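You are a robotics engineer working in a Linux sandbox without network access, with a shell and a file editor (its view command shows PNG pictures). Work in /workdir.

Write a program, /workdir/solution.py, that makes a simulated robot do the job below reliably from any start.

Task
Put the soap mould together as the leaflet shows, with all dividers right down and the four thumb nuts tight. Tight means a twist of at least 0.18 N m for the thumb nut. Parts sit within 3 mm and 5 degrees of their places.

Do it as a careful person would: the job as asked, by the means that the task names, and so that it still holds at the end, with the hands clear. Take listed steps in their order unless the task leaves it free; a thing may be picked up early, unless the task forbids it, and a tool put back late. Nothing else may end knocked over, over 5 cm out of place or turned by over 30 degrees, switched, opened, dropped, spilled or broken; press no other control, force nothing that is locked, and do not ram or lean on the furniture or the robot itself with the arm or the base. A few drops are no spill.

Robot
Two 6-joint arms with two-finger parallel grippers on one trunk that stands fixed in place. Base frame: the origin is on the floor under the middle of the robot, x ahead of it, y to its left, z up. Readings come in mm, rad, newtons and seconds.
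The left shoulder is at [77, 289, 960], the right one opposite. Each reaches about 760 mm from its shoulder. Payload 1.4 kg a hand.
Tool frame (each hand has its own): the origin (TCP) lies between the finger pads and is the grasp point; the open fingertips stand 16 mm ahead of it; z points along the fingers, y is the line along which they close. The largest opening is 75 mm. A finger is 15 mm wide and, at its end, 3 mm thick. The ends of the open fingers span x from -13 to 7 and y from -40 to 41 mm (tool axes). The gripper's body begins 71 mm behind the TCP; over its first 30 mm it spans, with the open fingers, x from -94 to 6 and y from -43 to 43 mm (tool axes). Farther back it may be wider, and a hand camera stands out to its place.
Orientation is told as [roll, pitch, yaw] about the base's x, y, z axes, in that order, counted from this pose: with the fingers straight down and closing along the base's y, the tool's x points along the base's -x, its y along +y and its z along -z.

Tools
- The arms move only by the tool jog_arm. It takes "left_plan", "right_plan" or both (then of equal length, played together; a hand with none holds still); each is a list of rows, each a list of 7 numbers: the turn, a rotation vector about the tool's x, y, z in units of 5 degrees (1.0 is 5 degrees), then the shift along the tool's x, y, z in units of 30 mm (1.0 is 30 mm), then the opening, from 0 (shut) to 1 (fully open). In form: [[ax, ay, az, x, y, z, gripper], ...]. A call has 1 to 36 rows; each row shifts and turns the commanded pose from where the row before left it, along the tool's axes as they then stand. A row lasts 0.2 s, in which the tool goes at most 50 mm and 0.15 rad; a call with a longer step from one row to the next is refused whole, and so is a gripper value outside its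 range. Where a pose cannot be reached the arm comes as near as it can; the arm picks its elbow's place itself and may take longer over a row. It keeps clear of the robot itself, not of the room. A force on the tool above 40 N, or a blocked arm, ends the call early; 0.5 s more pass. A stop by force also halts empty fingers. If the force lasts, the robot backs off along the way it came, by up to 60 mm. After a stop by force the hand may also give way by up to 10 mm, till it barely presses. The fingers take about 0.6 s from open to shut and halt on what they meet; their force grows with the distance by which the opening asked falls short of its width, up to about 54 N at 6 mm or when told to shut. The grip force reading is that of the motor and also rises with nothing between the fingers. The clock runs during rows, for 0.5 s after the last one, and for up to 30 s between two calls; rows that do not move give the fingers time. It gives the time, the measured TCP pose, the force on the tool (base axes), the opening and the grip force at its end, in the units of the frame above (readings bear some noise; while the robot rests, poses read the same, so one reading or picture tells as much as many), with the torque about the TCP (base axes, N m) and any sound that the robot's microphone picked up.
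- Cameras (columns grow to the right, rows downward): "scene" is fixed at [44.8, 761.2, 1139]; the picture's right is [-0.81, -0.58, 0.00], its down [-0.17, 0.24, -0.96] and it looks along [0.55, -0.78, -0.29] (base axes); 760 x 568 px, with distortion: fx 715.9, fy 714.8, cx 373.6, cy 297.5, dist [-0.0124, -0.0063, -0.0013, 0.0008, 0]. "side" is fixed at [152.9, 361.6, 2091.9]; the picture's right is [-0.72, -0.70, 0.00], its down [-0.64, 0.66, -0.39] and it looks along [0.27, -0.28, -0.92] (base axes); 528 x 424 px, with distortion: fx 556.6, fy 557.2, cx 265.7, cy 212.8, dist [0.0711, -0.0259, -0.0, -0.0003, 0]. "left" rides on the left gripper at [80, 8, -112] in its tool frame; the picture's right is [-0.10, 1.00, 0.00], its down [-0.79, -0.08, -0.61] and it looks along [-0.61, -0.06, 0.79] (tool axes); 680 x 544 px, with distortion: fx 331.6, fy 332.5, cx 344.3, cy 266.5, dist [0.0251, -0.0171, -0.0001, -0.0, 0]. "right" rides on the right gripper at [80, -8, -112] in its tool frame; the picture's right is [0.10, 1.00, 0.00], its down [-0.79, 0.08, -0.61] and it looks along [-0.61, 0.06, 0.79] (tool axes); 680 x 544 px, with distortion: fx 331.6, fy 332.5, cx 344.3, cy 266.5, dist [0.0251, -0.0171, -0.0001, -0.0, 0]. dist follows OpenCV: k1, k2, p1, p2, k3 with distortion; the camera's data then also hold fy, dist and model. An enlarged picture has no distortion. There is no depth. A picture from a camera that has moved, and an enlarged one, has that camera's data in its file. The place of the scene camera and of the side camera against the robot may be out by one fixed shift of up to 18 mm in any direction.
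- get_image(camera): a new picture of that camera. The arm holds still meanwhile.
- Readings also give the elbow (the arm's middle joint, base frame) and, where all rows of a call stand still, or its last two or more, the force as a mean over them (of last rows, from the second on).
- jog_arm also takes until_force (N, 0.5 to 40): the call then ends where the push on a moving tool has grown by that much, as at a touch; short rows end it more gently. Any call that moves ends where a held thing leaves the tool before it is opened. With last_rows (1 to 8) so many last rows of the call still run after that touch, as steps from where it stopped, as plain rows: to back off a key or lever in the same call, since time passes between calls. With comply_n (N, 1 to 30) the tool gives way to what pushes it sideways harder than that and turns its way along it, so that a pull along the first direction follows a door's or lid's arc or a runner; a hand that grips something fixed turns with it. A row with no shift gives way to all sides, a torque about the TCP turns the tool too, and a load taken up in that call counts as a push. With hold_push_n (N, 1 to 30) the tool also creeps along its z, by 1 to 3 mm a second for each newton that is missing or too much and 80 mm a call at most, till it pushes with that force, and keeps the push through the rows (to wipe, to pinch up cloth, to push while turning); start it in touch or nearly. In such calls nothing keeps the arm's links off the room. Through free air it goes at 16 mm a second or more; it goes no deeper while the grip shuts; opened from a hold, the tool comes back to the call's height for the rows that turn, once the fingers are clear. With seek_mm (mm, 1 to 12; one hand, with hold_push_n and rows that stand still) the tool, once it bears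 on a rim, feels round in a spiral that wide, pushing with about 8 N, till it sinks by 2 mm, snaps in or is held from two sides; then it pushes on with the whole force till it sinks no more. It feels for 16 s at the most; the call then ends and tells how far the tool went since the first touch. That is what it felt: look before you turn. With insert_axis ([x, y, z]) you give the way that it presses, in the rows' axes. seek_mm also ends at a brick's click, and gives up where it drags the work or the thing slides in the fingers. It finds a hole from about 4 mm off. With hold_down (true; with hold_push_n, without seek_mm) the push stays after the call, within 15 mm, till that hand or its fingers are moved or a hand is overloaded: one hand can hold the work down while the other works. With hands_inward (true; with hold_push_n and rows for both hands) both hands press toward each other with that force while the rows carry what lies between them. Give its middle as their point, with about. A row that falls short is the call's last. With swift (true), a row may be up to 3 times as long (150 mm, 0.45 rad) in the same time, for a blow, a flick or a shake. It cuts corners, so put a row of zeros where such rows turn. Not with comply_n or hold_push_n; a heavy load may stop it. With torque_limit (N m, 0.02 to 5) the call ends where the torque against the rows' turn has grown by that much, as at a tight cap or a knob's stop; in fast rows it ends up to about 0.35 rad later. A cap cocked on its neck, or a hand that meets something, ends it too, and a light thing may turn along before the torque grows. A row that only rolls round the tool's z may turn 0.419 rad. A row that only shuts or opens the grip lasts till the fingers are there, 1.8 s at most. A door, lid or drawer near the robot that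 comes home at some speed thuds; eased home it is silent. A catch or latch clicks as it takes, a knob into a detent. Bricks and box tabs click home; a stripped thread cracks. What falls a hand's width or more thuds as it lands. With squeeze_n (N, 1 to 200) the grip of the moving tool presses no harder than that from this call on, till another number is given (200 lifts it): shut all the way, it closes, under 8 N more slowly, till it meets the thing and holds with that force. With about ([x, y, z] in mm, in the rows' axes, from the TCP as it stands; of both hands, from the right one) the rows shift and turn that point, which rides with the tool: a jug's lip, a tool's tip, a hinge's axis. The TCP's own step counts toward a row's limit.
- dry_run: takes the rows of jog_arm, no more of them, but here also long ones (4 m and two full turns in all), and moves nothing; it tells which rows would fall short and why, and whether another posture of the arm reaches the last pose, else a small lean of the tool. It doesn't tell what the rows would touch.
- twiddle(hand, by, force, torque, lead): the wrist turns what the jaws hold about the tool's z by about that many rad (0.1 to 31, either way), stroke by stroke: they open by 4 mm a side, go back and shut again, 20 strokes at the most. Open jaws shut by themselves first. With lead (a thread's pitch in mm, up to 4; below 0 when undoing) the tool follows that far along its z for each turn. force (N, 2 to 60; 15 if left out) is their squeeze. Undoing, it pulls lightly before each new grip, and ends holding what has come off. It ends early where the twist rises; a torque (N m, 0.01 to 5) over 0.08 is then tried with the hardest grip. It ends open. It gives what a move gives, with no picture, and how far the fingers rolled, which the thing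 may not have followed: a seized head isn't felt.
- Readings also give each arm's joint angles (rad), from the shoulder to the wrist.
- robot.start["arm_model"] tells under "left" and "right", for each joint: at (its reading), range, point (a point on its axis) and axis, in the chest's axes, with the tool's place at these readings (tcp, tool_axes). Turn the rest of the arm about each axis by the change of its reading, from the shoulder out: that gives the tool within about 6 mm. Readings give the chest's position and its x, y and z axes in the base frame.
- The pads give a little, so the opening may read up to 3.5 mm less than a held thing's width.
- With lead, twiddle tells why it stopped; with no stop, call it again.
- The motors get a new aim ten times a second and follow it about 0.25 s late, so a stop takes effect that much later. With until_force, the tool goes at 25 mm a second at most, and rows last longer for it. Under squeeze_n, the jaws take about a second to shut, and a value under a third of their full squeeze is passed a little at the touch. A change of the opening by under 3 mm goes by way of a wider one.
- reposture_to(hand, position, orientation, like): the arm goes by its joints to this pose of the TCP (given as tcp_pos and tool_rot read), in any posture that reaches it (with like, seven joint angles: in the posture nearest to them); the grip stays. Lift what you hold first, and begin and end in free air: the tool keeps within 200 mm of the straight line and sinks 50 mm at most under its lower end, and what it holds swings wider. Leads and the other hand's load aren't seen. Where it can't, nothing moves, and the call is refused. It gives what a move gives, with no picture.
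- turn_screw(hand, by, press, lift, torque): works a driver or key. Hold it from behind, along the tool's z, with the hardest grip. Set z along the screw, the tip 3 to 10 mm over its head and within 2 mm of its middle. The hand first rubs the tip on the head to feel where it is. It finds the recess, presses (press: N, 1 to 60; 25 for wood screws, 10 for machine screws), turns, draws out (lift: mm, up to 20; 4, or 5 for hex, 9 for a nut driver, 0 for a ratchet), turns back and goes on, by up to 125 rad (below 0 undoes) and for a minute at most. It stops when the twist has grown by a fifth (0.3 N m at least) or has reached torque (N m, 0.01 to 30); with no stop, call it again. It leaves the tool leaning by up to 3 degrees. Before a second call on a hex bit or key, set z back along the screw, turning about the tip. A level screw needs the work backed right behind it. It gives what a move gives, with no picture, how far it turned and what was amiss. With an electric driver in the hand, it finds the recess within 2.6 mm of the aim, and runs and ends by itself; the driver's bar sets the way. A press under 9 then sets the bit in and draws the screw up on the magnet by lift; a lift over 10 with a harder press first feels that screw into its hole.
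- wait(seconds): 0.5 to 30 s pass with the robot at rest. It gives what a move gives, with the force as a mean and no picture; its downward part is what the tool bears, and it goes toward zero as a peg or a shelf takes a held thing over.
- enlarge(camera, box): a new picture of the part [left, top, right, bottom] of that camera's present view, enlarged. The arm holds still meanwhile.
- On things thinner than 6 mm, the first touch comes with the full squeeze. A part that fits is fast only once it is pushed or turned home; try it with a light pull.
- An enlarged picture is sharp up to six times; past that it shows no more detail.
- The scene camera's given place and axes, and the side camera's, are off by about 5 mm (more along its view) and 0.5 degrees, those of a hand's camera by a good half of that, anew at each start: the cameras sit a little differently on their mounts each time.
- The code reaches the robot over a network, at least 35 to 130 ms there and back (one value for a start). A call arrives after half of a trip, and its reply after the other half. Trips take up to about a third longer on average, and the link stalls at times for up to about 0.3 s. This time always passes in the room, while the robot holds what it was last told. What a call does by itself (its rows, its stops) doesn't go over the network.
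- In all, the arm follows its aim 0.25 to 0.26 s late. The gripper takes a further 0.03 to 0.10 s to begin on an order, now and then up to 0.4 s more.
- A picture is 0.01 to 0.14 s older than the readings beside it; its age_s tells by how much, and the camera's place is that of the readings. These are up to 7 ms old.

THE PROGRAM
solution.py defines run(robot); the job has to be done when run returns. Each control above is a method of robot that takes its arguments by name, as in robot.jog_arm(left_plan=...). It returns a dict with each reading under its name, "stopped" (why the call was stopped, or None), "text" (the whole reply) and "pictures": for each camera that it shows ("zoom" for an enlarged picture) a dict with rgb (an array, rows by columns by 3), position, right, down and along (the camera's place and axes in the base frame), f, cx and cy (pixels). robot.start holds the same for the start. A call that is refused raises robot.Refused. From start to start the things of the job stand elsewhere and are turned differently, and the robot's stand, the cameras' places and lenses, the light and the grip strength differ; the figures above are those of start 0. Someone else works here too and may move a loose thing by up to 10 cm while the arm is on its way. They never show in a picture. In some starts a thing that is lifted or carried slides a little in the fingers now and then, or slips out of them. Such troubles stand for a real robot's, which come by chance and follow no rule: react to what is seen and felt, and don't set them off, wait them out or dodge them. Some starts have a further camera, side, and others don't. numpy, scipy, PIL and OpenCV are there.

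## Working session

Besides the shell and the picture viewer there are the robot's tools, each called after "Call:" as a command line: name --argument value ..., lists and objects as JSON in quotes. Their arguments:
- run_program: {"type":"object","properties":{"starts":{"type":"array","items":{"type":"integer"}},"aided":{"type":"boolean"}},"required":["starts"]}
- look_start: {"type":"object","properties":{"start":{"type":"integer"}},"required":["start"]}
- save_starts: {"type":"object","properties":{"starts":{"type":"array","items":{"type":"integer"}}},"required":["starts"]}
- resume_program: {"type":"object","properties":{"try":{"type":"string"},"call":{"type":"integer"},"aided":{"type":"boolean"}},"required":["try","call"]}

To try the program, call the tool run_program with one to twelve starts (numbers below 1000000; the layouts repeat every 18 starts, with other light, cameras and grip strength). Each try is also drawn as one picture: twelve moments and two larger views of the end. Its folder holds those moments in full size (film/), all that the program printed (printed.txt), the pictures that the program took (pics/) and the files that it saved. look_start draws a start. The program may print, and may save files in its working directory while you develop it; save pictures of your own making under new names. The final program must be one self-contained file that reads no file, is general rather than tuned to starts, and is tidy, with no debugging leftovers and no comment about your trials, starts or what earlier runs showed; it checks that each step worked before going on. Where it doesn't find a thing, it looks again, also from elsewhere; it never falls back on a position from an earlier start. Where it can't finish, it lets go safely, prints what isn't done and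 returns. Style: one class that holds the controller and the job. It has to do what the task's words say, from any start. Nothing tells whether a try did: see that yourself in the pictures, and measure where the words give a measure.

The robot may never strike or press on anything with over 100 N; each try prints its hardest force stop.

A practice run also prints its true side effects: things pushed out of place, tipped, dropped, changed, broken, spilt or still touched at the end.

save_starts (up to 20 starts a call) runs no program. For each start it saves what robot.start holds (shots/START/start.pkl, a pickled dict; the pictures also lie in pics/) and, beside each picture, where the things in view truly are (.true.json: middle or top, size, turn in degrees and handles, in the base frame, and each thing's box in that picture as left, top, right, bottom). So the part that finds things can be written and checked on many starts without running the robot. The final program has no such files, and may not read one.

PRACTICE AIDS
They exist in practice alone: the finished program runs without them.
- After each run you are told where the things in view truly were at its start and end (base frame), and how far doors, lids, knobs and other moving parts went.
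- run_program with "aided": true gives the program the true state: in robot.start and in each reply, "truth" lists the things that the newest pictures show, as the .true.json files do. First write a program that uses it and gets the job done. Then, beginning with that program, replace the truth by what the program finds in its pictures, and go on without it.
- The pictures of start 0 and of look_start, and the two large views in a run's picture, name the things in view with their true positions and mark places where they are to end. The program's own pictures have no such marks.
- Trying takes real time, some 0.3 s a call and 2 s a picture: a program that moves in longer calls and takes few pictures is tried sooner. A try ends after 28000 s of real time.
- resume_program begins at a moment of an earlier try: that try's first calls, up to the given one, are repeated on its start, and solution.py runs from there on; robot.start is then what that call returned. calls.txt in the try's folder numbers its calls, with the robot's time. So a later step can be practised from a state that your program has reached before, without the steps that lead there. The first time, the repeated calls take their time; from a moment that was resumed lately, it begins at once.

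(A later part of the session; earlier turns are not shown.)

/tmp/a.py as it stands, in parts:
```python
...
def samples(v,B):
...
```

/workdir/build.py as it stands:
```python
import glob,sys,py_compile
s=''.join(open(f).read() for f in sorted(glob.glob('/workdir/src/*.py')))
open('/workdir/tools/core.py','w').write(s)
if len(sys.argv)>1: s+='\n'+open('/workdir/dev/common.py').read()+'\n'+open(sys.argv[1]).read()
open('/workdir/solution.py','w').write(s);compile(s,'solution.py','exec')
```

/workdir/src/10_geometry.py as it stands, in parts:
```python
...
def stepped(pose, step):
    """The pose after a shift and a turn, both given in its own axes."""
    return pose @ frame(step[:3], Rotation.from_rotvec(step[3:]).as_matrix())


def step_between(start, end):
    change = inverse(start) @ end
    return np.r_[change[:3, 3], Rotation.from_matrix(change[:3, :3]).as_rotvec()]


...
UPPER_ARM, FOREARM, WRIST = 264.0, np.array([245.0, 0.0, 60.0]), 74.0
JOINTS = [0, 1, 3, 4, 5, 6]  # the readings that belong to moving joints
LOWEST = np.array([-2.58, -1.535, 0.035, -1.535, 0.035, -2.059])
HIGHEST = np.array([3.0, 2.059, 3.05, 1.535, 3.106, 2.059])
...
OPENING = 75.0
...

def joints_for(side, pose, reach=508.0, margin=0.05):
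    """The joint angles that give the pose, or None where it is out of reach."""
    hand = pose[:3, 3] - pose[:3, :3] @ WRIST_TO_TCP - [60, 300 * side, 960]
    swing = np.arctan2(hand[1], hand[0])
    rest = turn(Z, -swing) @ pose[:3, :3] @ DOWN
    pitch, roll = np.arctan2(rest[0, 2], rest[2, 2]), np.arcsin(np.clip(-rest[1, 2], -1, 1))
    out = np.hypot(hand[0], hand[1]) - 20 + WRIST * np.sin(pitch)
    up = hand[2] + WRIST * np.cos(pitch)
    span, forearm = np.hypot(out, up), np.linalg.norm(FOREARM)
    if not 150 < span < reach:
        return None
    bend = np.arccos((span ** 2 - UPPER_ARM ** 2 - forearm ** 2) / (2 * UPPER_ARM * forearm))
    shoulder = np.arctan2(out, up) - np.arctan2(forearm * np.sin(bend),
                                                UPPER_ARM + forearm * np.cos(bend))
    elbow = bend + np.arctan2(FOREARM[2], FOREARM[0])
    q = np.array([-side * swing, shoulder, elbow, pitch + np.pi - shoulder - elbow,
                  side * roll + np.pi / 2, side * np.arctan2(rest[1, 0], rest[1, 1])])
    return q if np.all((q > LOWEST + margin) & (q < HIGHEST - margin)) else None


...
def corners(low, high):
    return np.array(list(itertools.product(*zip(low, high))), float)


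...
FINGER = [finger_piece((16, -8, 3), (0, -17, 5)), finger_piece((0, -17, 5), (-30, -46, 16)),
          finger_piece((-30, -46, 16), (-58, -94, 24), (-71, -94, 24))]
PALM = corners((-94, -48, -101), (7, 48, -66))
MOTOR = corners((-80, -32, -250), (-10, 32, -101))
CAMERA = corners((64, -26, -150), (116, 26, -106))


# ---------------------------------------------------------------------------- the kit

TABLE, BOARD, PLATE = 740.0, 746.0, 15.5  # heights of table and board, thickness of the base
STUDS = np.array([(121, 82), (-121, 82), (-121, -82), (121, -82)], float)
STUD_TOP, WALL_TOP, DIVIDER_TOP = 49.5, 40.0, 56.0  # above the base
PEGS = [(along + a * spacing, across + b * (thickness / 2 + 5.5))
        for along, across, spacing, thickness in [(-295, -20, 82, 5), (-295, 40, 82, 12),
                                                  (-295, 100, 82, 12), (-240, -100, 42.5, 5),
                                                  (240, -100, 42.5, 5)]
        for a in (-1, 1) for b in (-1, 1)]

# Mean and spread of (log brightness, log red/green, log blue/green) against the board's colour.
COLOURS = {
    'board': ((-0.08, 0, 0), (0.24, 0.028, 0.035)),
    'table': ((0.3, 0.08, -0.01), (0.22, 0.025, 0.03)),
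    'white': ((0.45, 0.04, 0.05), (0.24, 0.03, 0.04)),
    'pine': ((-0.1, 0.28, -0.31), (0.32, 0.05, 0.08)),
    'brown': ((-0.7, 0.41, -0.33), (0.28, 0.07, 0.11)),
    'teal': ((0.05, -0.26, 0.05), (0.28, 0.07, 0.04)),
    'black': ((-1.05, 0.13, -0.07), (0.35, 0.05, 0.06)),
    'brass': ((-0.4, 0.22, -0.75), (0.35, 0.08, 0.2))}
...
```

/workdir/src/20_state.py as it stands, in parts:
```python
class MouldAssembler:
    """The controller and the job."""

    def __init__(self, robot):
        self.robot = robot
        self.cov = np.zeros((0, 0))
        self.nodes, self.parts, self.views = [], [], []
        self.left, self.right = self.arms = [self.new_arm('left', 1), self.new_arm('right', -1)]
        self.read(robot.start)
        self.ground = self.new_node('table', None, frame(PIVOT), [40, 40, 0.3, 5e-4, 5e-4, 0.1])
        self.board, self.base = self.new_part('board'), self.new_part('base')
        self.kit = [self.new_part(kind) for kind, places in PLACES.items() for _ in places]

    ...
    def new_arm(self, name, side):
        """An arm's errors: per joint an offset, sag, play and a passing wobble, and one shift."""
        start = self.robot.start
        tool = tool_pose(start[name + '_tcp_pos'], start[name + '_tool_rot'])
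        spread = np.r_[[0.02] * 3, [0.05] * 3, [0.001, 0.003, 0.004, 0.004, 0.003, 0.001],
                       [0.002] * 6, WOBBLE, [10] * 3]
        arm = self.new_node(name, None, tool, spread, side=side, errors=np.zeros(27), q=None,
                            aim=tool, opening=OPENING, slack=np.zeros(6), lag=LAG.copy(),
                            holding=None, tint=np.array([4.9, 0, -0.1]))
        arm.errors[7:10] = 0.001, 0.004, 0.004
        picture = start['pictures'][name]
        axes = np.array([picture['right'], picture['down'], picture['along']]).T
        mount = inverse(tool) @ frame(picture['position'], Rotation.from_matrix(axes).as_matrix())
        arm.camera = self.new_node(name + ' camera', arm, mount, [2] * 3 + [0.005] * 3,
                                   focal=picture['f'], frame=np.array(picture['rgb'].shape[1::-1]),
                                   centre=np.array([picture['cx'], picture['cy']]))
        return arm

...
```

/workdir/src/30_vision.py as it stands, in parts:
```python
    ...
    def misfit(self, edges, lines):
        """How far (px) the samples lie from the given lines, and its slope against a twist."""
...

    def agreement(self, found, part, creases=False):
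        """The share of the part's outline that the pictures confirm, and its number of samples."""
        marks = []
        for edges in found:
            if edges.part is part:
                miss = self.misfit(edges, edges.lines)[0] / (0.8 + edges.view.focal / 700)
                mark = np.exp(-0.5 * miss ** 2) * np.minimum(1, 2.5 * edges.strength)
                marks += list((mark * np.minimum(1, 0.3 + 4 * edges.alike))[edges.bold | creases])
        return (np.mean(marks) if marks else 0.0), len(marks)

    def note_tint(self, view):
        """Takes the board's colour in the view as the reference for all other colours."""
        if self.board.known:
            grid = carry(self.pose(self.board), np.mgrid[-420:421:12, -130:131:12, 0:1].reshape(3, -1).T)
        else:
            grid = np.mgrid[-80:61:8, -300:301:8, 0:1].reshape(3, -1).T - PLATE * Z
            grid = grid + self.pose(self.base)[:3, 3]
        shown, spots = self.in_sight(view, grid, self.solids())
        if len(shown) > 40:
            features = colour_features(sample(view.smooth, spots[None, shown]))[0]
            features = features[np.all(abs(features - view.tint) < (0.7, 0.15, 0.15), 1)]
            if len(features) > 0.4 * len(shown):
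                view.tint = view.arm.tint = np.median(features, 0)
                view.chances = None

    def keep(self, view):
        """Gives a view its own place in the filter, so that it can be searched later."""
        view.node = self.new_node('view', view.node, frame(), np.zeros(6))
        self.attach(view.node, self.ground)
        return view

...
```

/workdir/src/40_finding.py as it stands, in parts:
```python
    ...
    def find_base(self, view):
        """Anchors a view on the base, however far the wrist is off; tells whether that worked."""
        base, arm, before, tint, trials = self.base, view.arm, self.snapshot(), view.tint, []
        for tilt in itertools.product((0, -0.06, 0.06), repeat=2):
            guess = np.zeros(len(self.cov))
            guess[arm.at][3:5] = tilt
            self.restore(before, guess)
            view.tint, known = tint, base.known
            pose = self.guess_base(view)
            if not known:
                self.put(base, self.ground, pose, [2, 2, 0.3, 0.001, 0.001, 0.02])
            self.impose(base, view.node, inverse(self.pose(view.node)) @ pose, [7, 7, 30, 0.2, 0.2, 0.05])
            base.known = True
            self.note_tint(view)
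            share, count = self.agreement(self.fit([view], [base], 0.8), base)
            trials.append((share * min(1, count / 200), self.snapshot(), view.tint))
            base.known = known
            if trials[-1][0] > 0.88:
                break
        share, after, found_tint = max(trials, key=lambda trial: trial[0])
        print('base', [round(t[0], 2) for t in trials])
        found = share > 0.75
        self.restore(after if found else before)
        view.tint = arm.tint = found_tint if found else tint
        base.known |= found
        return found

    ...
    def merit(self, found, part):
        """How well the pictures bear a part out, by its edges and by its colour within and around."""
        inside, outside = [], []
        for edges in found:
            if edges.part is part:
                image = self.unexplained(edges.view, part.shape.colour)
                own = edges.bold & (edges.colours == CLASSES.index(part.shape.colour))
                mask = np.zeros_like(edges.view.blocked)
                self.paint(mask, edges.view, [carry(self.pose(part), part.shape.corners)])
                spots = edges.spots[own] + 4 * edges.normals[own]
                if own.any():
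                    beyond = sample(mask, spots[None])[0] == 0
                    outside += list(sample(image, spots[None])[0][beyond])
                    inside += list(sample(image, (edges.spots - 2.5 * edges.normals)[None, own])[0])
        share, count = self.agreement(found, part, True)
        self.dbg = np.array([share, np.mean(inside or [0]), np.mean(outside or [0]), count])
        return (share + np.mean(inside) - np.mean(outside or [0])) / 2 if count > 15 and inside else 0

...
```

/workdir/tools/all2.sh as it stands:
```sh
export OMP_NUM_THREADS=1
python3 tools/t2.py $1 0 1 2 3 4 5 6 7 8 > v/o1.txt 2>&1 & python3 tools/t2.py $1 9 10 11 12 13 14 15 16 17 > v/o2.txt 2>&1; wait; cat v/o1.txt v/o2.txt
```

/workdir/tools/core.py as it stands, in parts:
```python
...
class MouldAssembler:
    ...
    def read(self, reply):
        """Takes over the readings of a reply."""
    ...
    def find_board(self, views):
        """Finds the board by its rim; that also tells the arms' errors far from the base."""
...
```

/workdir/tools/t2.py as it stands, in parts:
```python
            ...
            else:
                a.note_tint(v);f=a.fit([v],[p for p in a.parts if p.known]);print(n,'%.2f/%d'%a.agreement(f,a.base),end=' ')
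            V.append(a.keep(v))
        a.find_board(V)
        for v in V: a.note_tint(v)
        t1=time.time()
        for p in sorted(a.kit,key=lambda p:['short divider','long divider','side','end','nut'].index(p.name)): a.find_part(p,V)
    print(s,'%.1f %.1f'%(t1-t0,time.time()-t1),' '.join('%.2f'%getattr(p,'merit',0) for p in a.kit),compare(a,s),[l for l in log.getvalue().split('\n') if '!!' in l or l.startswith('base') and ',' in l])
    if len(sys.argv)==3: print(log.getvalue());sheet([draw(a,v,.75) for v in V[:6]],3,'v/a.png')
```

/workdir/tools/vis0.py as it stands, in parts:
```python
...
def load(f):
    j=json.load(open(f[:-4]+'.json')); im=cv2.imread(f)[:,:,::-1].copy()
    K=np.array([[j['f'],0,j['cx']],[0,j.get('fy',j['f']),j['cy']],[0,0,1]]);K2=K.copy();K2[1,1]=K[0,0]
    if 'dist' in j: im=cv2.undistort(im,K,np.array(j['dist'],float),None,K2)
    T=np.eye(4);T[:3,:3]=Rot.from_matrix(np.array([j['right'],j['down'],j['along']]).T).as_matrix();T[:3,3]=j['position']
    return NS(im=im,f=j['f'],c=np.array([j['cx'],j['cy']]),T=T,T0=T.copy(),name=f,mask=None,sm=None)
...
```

View /workdir/v/a.png

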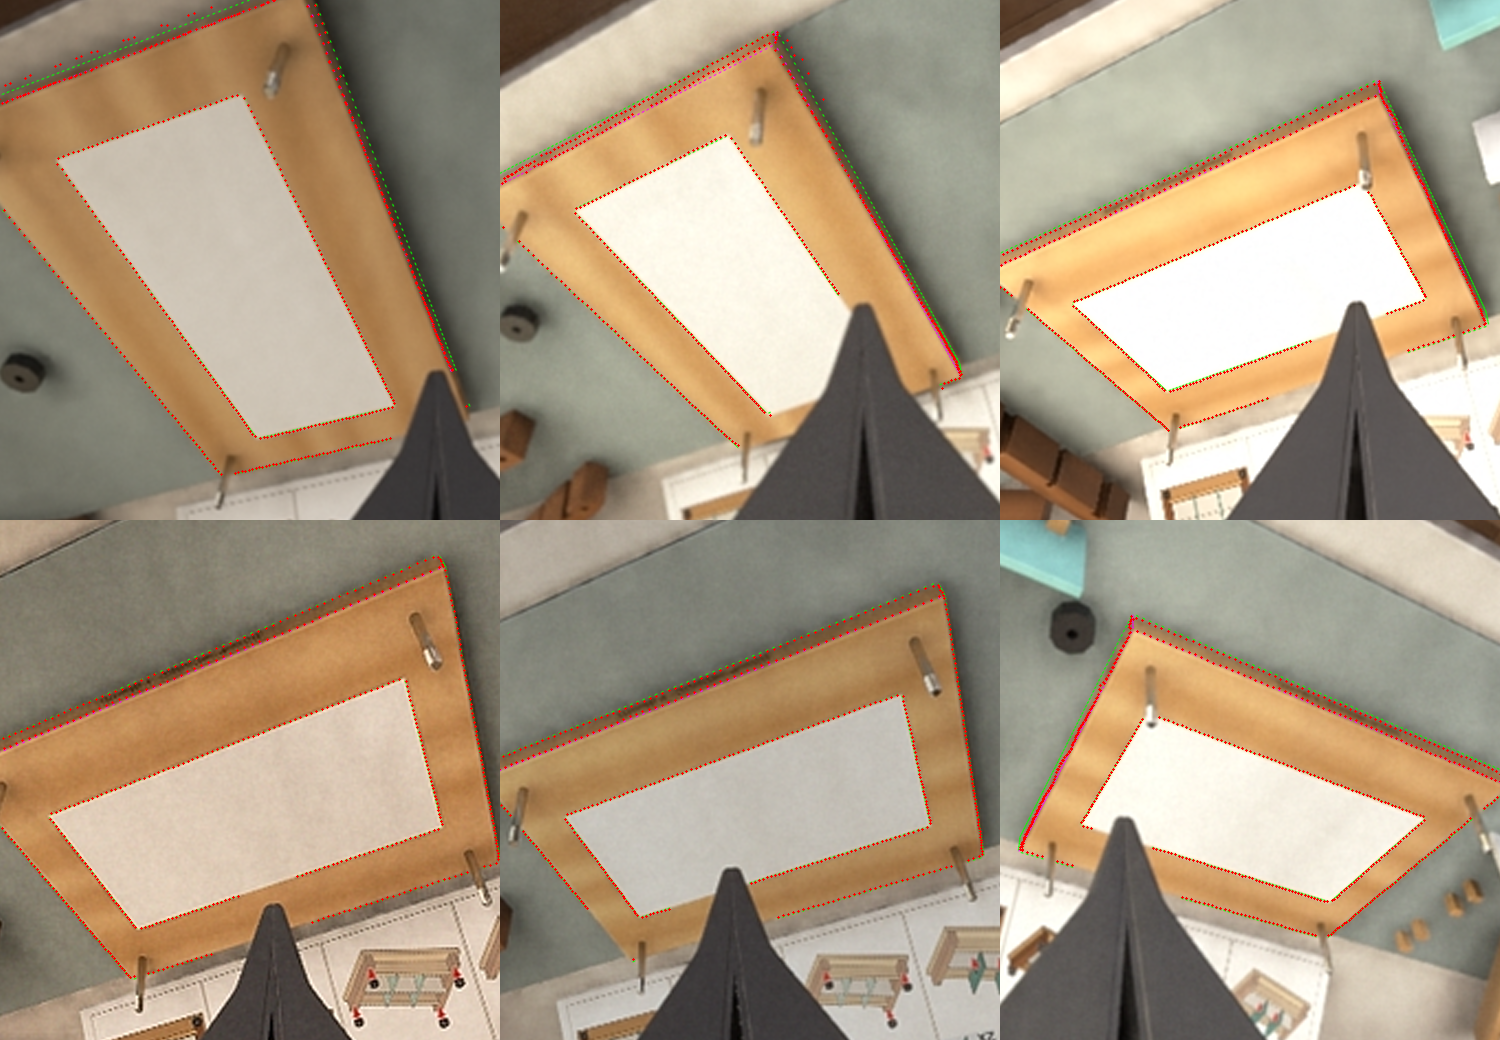

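```bash
cd /workdir && python3 - <<'EOF'
p='/workdir/src/30_vision.py';s=open(p).read()
a=s.index("    def agreement");b=s.index("    def note_tint")
s=s[:a]+'''    def agreement(self, found, part):
        """The share of the part's edges that the pictures confirm, and their number of samples."""
        confirmed = count = 0
        for edges in found:
            if edges.part is part:
                miss = self.misfit(edges, edges.lines)[0] / (0.8 + edges.view.focal / 700)
                marks = np.exp(-0.5 * miss ** 2) * np.minimum(1, 2.5 * edges.strength)
                confirmed += edges.trust @ (marks * np.minimum(1, 0.3 + 4 * edges.alike))
                count += edges.trust.sum()
        return float(confirmed / max(count, 1)), int(count)

'''+s[b:]
open(p,'w').write(s)
p='/workdir/src/40_finding.py';s=open(p).read()
s=s.replace("self.agreement(found, part, True)","self.agreement(found, part)").replace("count / 200","count / 150").replace("> 0.88:","> 0.85:").replace("share > 0.75","share > 0.72")
open(p,'w').write(s)
EOF
python3 build.py && sh tools/all2.sh 0,2,3,4 | sed 's/np.float64//g'
```

```text
0 4.1 17.6 0.91 0.89 0.75 0.64 0.77 0.93 0.91 0.89 0.86 0.89 0.70 ['board d=3.0 tilt 0/0 ', 'side d=3.4 tilt 1/0 FLIP', 'nut d=4.1 tilt 4/0 '] []
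1 4.0 16.1 0.92 0.86 0.87 0.78 0.79 0.92 0.92 0.91 0.88 0.91 0.87 [] []
2 3.8 18.3 0.88 0.81 0.72 0.58 0.72 0.94 0.91 0.86 0.85 0.71 0.70 ['side d=8.0 tilt 1/2 ', 'nut d=3.3 tilt 1/0 '] []
3 3.7 16.1 0.94 0.91 0.85 0.77 0.70 0.93 0.90 0.87 0.89 0.92 0.89 ['side d=4.7 tilt 2/2 '] []
4 3.8 15.7 0.85 0.90 0.78 0.85 0.79 0.96 0.92 0.90 0.85 0.91 0.90 [] []
5 3.9 16.5 0.81 0.90 0.75 0.77 0.78 0.93 0.92 0.92 0.87 0.85 0.86 ['end d=3.8 tilt 0/0 ', 'side d=3.6 tilt 1/0 '] []
6 4.3 17.7 0.87 0.88 0.81 0.86 0.84 0.92 0.92 0.83 0.83 0.84 0.54 ['end d=6.0 tilt 2/3 ', 'side d=3.9 tilt 5/5 ', 'nut d=3.2 tilt 1/0 ', 'nut d=6.7 tilt 3/0 '] []
7 6.5 16.9 0.82 0.88 0.88 0.77 0.79 0.93 0.92 0.84 0.78 0.83 0.78 [] ['base [0.27, 0.48, 0.33, 0.9]']
8 4.8 16.2 0.94 0.85 0.85 0.77 0.77 0.92 0.92 0.88 0.91 0.88 0.90 ['side d=3.7 tilt 2/2 '] ['base [0.73, 0.94]']
9 4.2 18.4 0.69 0.59 0.86 0.83 0.80 0.84 0.93 0.86 0.77 0.69 0.69 ['end d=4.2 tilt 0/3 '] []
10 3.8 19.1 0.71 0.69 0.81 0.80 0.79 0.94 0.67 0.85 0.67 0.66 0.66 ['end d=7.7 tilt 81/20 '] []
11 3.6 16.2 0.91 0.88 0.79 0.84 0.73 0.92 0.92 0.86 0.89 0.87 0.69 ['long divider d=4.0 tilt 0/0 ', 'side d=3.5 tilt 3/4 ', 'nut d=3.8 tilt 2/0 '] []
12 3.8 16.1 0.84 0.91 0.86 0.80 0.80 0.95 0.94 0.90 0.89 0.87 0.00 ['nut d=123.1 tilt 1/90 '] []
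13 4.0 16.8 0.88 0.79 0.80 0.80 0.62 0.76 0.90 0.91 0.90 0.87 0.74 ['long divider d=3.9 tilt 0/0 '] []
14 5.5 20.5 0.65 0.62 0.81 0.80 0.84 0.92 0.69 0.65 0.55 0.00 0.00 ['nut d=66.6 tilt 1/0 ', 'nut d=169.7 tilt 1/42 '] ['base [0.85, 0.74, 0.91]']
15 5.7 17.2 0.89 0.89 0.80 0.82 0.78 0.93 0.72 0.75 0.77 0.76 0.00 ['board d=3.4 tilt 0/0 ', 'end d=3.9 tilt 3/3 ', 'end d=4.6 tilt 1/0 ', 'short divider d=3.1 tilt 0/0 ', 'nut d=3.2 tilt 2/0 ', 'nut d=120.2 tilt 2/90 ', 'nut d=3.1 tilt 1/0 '] ['base [0.83, 0.22, 0.92]']
16 4.2 19.0 0.80 0.71 0.77 0.75 0.75 0.76 0.91 0.66 0.66 0.63 0.63 ['end d=6.0 tilt 7/4 ', 'end d=7.7 tilt 2/3 '] []
17 4.0 15.8 0.87 0.89 0.87 0.84 0.77 0.87 0.92 0.84 0.80 0.85 0.83 [] []
```

```bash
cd /workdir && python3 - <<'EOF'
p='/workdir/tools/t2.py';s=open(p).read()
s=s.replace("""            V.append(a.keep(v))
        a.find_board(V)
        for v in V: a.note_tint(v)
""","""            V.append(a.keep(v))
            if len(V)>=4 and not a.board.known:
                a.find_board(V)
                for v in V: a.note_tint(v)
                if not a.board.known: print('!! no board')
""")
s=s.replace("print(n,'%.2f/%d'%a.agreement(f,a.base),end=' ')","print('!!'*(a.agreement(f,a.base)[0]<.7),n,'%.2f/%d'%a.agreement(f,a.base),'%.2f/%d'%a.agreement(f,a.board))")
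open(p,'w').write(s)
EOF
sh tools/all2.sh 0,2,3,4 | sed 's/np.float64//g'
```

```text
0 3.7 21.7 0.91 0.89 0.75 0.64 0.77 0.93 0.92 0.89 0.86 0.89 0.70 ['side d=3.4 tilt 1/0 FLIP', 'nut d=4.0 tilt 4/0 '] []
1 3.6 18.2 0.93 0.87 0.86 0.78 0.79 0.91 0.92 0.88 0.88 0.93 0.88 [] ['!! 11 0.00/0 0.72/108']
2 3.5 20.7 0.88 0.81 0.72 0.65 0.73 0.93 0.91 0.89 0.87 0.75 0.75 ['side d=4.2 tilt 2/2 ', 'nut d=3.2 tilt 2/0 '] []
3 3.9 19.4 0.94 0.91 0.85 0.77 0.70 0.93 0.90 0.89 0.88 0.92 0.89 ['side d=4.2 tilt 2/2 '] []
4 4.1 18.4 0.85 0.90 0.78 0.85 0.79 0.96 0.92 0.91 0.85 0.92 0.91 ['side d=1.9 tilt 87/93 '] []
5 3.2 17.5 0.81 0.90 0.75 0.77 0.78 0.93 0.92 0.92 0.87 0.86 0.86 ['end d=3.7 tilt 0/0 '] []
6 3.5 17.4 0.84 0.88 0.81 0.86 0.84 0.90 0.91 0.86 0.86 0.88 0.63 ['end d=3.4 tilt 3/3 ', 'side d=3.6 tilt 5/5 ', 'nut d=5.2 tilt 4/0 '] ['!! 11 0.67/46 0.81/108']
7 5.6 16.1 0.83 0.89 0.88 0.77 0.78 0.93 0.92 0.84 0.78 0.83 0.78 [] ['base [0.27, 0.48, 0.33, 0.9]']
8 4.0 16.3 0.94 0.85 0.86 0.78 0.78 0.93 0.92 0.88 0.91 0.88 0.90 [] ['base [0.73, 0.94]', '!! 11 0.00/0 0.92/108']
9 3.4 20.5 0.91 0.91 0.86 0.83 0.80 0.93 0.93 0.87 0.91 0.79 0.88 [] []
10 4.1 20.1 0.87 0.82 0.80 0.80 0.79 0.78 0.94 0.85 0.68 0.67 0.65 ['end d=8.2 tilt 19/20 '] ['!! 10 0.45/12 0.33/43']
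11 3.5 19.5 0.91 0.88 0.79 0.84 0.69 0.92 0.92 0.89 0.86 0.87 0.68 ['long divider d=3.6 tilt 0/0 ', 'nut d=4.0 tilt 2/0 '] []
12 3.3 17.5 0.84 0.91 0.86 0.79 0.80 0.95 0.94 0.87 0.89 0.90 0.00 ['nut d=123.7 tilt 2/90 '] []
13 4.2 20.3 0.89 0.80 0.80 0.81 0.63 0.76 0.90 0.91 0.90 0.86 0.73 ['long divider d=4.1 tilt 1/0 '] []
14 6.7 18.8 0.82 0.70 0.81 0.80 0.83 0.92 0.77 0.87 0.62 0.51 0.00 ['end d=5.2 tilt 3/0 ', 'end d=8.1 tilt 2/3 ', 'nut d=2.0 tilt 179/0 ', 'nut d=117.6 tilt 179/42 '] ['base [0.85, 0.74, 0.91]', '!! 10 0.37/13 0.16/41', '!! 11 0.00/0 0.11/105']
15 5.2 17.8 0.87 0.86 0.81 0.82 0.78 0.92 0.73 0.76 0.68 0.64 0.00 ['board d=3.8 tilt 0/0 ', 'end d=4.6 tilt 3/3 ', 'end d=5.2 tilt 1/0 ', 'short divider d=3.8 tilt 1/0 ', 'short divider d=3.2 tilt 0/0 ', 'nut d=3.6 tilt 2/0 ', 'nut d=2.5 tilt 179/0 ', 'nut d=119.9 tilt 2/90 ', 'nut d=2.2 tilt 179/0 '] ['base [0.83, 0.22, 0.92]']
16 3.2 16.8 0.79 0.70 0.77 0.75 0.75 0.82 0.90 0.74 0.87 0.84 0.64 ['end d=5.2 tilt 2/3 ', 'side d=3.2 tilt 2/3 ', 'nut d=2.5 tilt 179/0 '] ['!! 10 0.20/34 0.58/41', '!! 11 0.49/46 0.29/110']
17 3.2 15.7 0.87 0.91 0.87 0.84 0.78 0.90 0.92 0.84 0.83 0.86 0.86 [] []
```

```bash
cd /workdir
python3 - <<'EOF'
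p='/workdir/src/10_geometry.py';s=open(p).read()
s=s.replace("def joints_for(side, pose, reach=508.0, margin=0.05):\n    \"\"\"The joint angles that give the pose, or None where it is out of reach.\"\"\"","def joints_for(side, pose):\n    \"\"\"The joint angles that give the pose, or None where the arm is too short.\"\"\"")
s=s.replace("if not 150 < span < reach:","if not 150 < span < UPPER_ARM + forearm:")
s=s.replace("""    q = np.array([-side * swing, shoulder, elbow, pitch + np.pi - shoulder - elbow,
                  side * roll + np.pi / 2, side * np.arctan2(rest[1, 0], rest[1, 1])])
    return q if np.all((q > LOWEST + margin) & (q < HIGHEST - margin)) else None""","""    return np.array([-side * swing, shoulder, elbow, pitch + np.pi - shoulder - elbow,
                     side * roll + np.pi / 2, side * np.arctan2(rest[1, 0], rest[1, 1])])""")
s=s.replace("LOWEST = np.array([-2.58, -1.535, 0.035,","LOWEST = np.array([-2.58, -1.535, 0.42,")
s=s.replace("""CAMERA = corners((64, -26, -150), (116, 26, -106))
""","""CAMERA = corners((64, -26, -150), (116, 26, -106))
FINGER_PLANES, BODY_PLANES = ([np.unique(ConvexHull(piece).equations.round(6), axis=0) for piece in group]
                              for group in (FINGER, (PALM, MOTOR, CAMERA)))


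def distance(points, pieces):
    \"\"\"About how far the nearest of the points is from convex pieces given by their planes.\"\"\"
    return min((points @ planes[:, :3].T + planes[:, 3]).max(1).min(initial=999) for planes in pieces)


def box_distance(points, boxes):
    return np.maximum(boxes[:, :1] - points, points - boxes[:, 1:]).max(2).min(initial=999)


def between(start, end, share):
    \"\"\"The pose that lies this share of the straight way from start to end.\"\"\"
    return stepped(start, share * step_between(start, end))


def eased(count):
    \"\"\"Shares of a way that begin and end gently.\"\"\"
    return (1 - np.cos(np.linspace(0, np.pi, int(np.ceil(count)) + 2)[1:])) / 2
""")
open(p,'w').write(s)
p='/workdir/src/20_state.py';s=open(p).read()
s=s.replace("class MouldAssembler:","""class Setback(Exception):
    \"\"\"A step that did not go as planned.\"\"\"


class MouldAssembler:""")
s=s.replace("aim=tool, opening=OPENING,","aim=None, opening=OPENING,")
s=s.replace("""        self.read(robot.start)
""","""        self.read(robot.start)
        for arm in self.arms:
            arm.aim = arm.q
""",1)
open(p,'w').write(s)
EOF
grep -n "aim\|cmd" tools/base.py | head -20; cat runs/010_start12/calls.txt | head -5; python3 - <<'EOF'
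import pickle,numpy as np
L=pickle.load(open('/workdir/runs/010_start12/log.pkl','rb'));print(L[0].keys());print(L[0]['r']['text'])
EOF
cat solution.py | head -0; ls dev state
```

```text
18:        s.r=robot; s.last=robot.start; s.cmd={h:pose(robot.start,h) for h in('left','right')}; s.g={'left':1.,'right':1.}; s.log=[]
20:        s.log.append(dict(kind=kind,cmd={h:s.cmd[h].copy() for h in s.cmd},r={a:b for a,b in r.items() if a!='pictures'},pics={c:{a:b for a,b in p.items() if a!='rgb'} for c,p in r.get('pictures',{}).items()},**k))
23:        rows=rows_to(s.cmd[h],T,s.g[h],mm,rad,nmin)+[[0,0,0,0,0,0,s.g[h]]]*still
27:        s.cmd[h]=T.copy(); s.last=r; s.rec('jog',r,hand=h,wall=time.time()-t)
29:        print(h,'cmd',T[:3,3].round(1),'err',(P[:3,3]-T[:3,3]).round(1),np.degrees(Rot.from_matrix(P[:3,:3]@T[:3,:3].T).as_rotvec()).round(2),'F',r[h+'_force'],r['stopped'],list(r.get('pictures',{})),round(time.time()-t,2))
59:    q0=ik(h,d.cmd[h],516); n=1
61:        Ts=[fk(h,q0+(q-q0)*(i+1)/n) for i in range(n)]; rows=[];A=d.cmd[h]
67:    d.cmd[h]=Ts[-1]; d.last=r; d.rec('jog',r,hand=h,qc=q)
85:    rows=[];A=d.cmd[h]
87:    r=d.r.jog_arm(**{h+'_plan':rows},**k);d.cmd[h]=A;d.last=r;d.rec('jog',r,hand=h,qc=Q[-1]);return r
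1 1.9 s jog_arm
2 3.3 s jog_arm
3 5.3 s jog_arm
4 5.4 s enlarge
5 7.6 s jog_arm
dict_keys(['kind', 'cmd', 'r', 'pics', 'hand', 'qc'])
time_s: 1.9
left_tcp_pos: [320.7, 309.6, 1040.3]
left_tool_rot: [0.002, -0.244, 0.03]
left_force: [5.1, -0.6, 4.4]
left_wrist_torque: [0.06, 0.09, 0.1]
left_gripper_width: 0.0
left_grasp_force: 44.4
left_joint angles: [-0.035, -0.073, 0.0, 1.641, 1.33, 1.571, -0.005]
left_elbow: [61.3, 300.1, 1223.0]
right_tcp_pos: [338.8, -199.6, 963.8]
right_tool_rot: [0.014, 0.003, 0.007]
right_force: [-0.4, 0.4, -0.7]
right_wrist_torque: [0.02, -0.03, -0.02]
right_gripper_width: 75.0
right_grasp_force: 0.0
right_joint angles: [0.295, 0.253, 0.0, 1.604, 1.283, 1.555, 0.288]
right_elbow: [141.9, -275.1, 1216.0]
left joints allow a turn about the tool's z of: [2.094, -2.269]
chest position: [0.2, -0.0, 959.9]
chest axes: [[1.0, 0.0001, 0.0], [-0.0001, 1.0, 0.0], [0.0, 0.0, 1.0]]
dev:

state:
```

```bash
cd /workdir && cat tools/base.py | sed -n 30,100p; grep -l reposture runs/*/calls.txt | head; grep -h -m3 -A3 reposture runs/00[5-8]*/calls.txt | cut -c1-400 | head -20; grep -h -i -m2 "commanded" runs/00[1-8]*/printed.txt | cut -c1-700 | head -5
```

```text
        return r
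    def zoom(s,c,box):
        t=time.time(); r=s.r.enlarge(camera=c,box=[int(x) for x in box]); s.rec('zoom',r,cam=c,box=box,wall=time.time()-t); return r
    def img(s,c):
        t=time.time(); r=s.r.get_image(camera=c); s.rec('img',r,cam=c,wall=time.time()-t); return r
    def save(s): pickle.dump(s.log,open('log.pkl','wb'))
SG={'left':1,'right':-1}
J=[0,1,3,4,5,6]
LO=np.array([-2.58,-1.535,.035,-1.535,.035,-2.059]);HI=np.array([3.0,2.059,3.05,1.535,3.106,2.059])
def Rx(a): c,s=np.cos(a),np.sin(a); return np.array([[1,0,0],[0,c,-s],[0,s,c]])
def Ry(a): c,s=np.cos(a),np.sin(a); return np.array([[c,0,s],[0,1,0],[-s,0,c]])
def Rz(a): c,s=np.cos(a),np.sin(a); return np.array([[c,-s,0],[s,c,0],[0,0,1]])
def fk(h,q):
    s=SG[h];p=q[1]+q[2]+q[3]-np.pi;A=Rz(-s*q[0])
    T=np.eye(4);T[:3,:3]=A@Ry(p)@Rx(s*(q[4]-np.pi/2))@Rz(s*q[5])@R0
    T[:3,3]=[60,300*s,960]+A@([20,0,0]+Ry(q[1])@[0,0,264]+Ry(q[1]+q[2]-np.pi/2)@[245,0,60]+Ry(p)@[0,0,-74])+T[:3,:3]@[44,0,166.3]
    return T
def ik(h,T,reach=510):
    s=SG[h];W=T[:3,3]-T[:3,:3]@[44,0,166.3]-[60,300*s,960];a=np.arctan2(W[1],W[0])
    p,b,c=Rot.from_matrix(Rz(-a)@T[:3,:3]@R0).as_euler('YXZ')
    x=np.hypot(W[0],W[1])-20+74*np.sin(p);z=W[2]+74*np.cos(p);d=np.hypot(x,z);L=np.hypot(245,60)
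    if d>reach or d<60: return None
    e=np.arccos((d*d-264**2-L*L)/(2*264*L))
    q2=np.arctan2(x,z)-np.arctan2(L*np.sin(e),264+L*np.cos(e));q3=e+np.arctan2(60,245)
    q=np.array([-s*a,q2,q3,p+np.pi-q2-q3,s*b+np.pi/2,s*c])
    return q if np.all(q>LO) and np.all(q<HI) else None
def goq(d,h,q,g=None,**k):
    "joint-space path"
    if g is not None: d.g[h]=g
    q0=ik(h,d.cmd[h],516); n=1
    while True:
        Ts=[fk(h,q0+(q-q0)*(i+1)/n) for i in range(n)]; rows=[];A=d.cmd[h]
        for B in Ts: rows+=rows_to(A,B,d.g[h],45,.14);A=B
        if len(rows)==n:break
        n+=1
    rows+=[[0,0,0,0,0,0,d.g[h]]]*k.pop('still',0)
    for i in range(0,len(rows),36): r=d.r.jog_arm(**{h+'_plan':rows[i:i+36]},**k)
    d.cmd[h]=Ts[-1]; d.last=r; d.rec('jog',r,hand=h,qc=q)
    if r['stopped']: print('STOP',r['stopped'])
    return r
def axes(h,q):
    "joint points and axes in base frame"
    s=SG[h];p=q[1]+q[2]+q[3]-np.pi;A=Rz(-s*q[0]);o=np.array([60,300*s,960.])
    p2=o+A@[20,0,0];p3=p2+A@Ry(q[1])@[0,0,264];p4=p3+A@Ry(q[1]+q[2]-np.pi/2)@[245,0,60];p5=p4+A@Ry(p)@[0,0,-74]
    R=A@Ry(p)@Rx(s*(q[4]-np.pi/2))
    return np.array([o,p2,p3,p4,p5,p5]),np.array([[0,0,-s],A[:,1],A[:,1],A[:,1],s*A@Ry(p)[:,0],s*R[:,2]])
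def grav(h,q):
    P,A=axes(h,q);T=fk(h,q)
    C=[(P[1]+P[2])/2,(P[2]+P[3])/2,(P[3]+P[4])/2,P[4],tf_(T,[-44,0,-100])];m=[1.47,.98,.47,.4,.9];tau=np.zeros(6)
    for j in range(1,6):
        for k in range(j-1,5): tau[j]+=A[j]@np.cross(C[k]-P[j],[0,0,-9.81*m[k]])/1000
    return tau
def tf_(T,p): return T[:3,:3]@p+T[:3,3]
np.set_printoptions(suppress=True,linewidth=200,precision=1)
def path(d,h,Q,**k):
    rows=[];A=d.cmd[h]
    for q in Q: B=fk(h,q);rows+=rows_to(A,B,d.g[h],45,.14);A=B
    r=d.r.jog_arm(**{h+'_plan':rows},**k);d.cmd[h]=A;d.last=r;d.rec('jog',r,hand=h,qc=Q[-1]);return r
def qm(d,h): return np.array(d.last[h+'_joint angles'])[J]
runs/006_start14/calls.txt
74 124.3 s reposture_to
75 125.3 s jog_arm
76 126.2 s jog_arm
77 127.0 s jog_arm
right cmd [ 370. -260.  740.] err [ 5.3 -0.3 21.2] [-0.6 -0.8 -1. ] F [-0.1, 0.4, 1.6] stopped in row 12 (right hand): the force on the tool changed by as much as was asked; the commanded pose now lies on the row's line, as far along as the tool got [] 4.04
```

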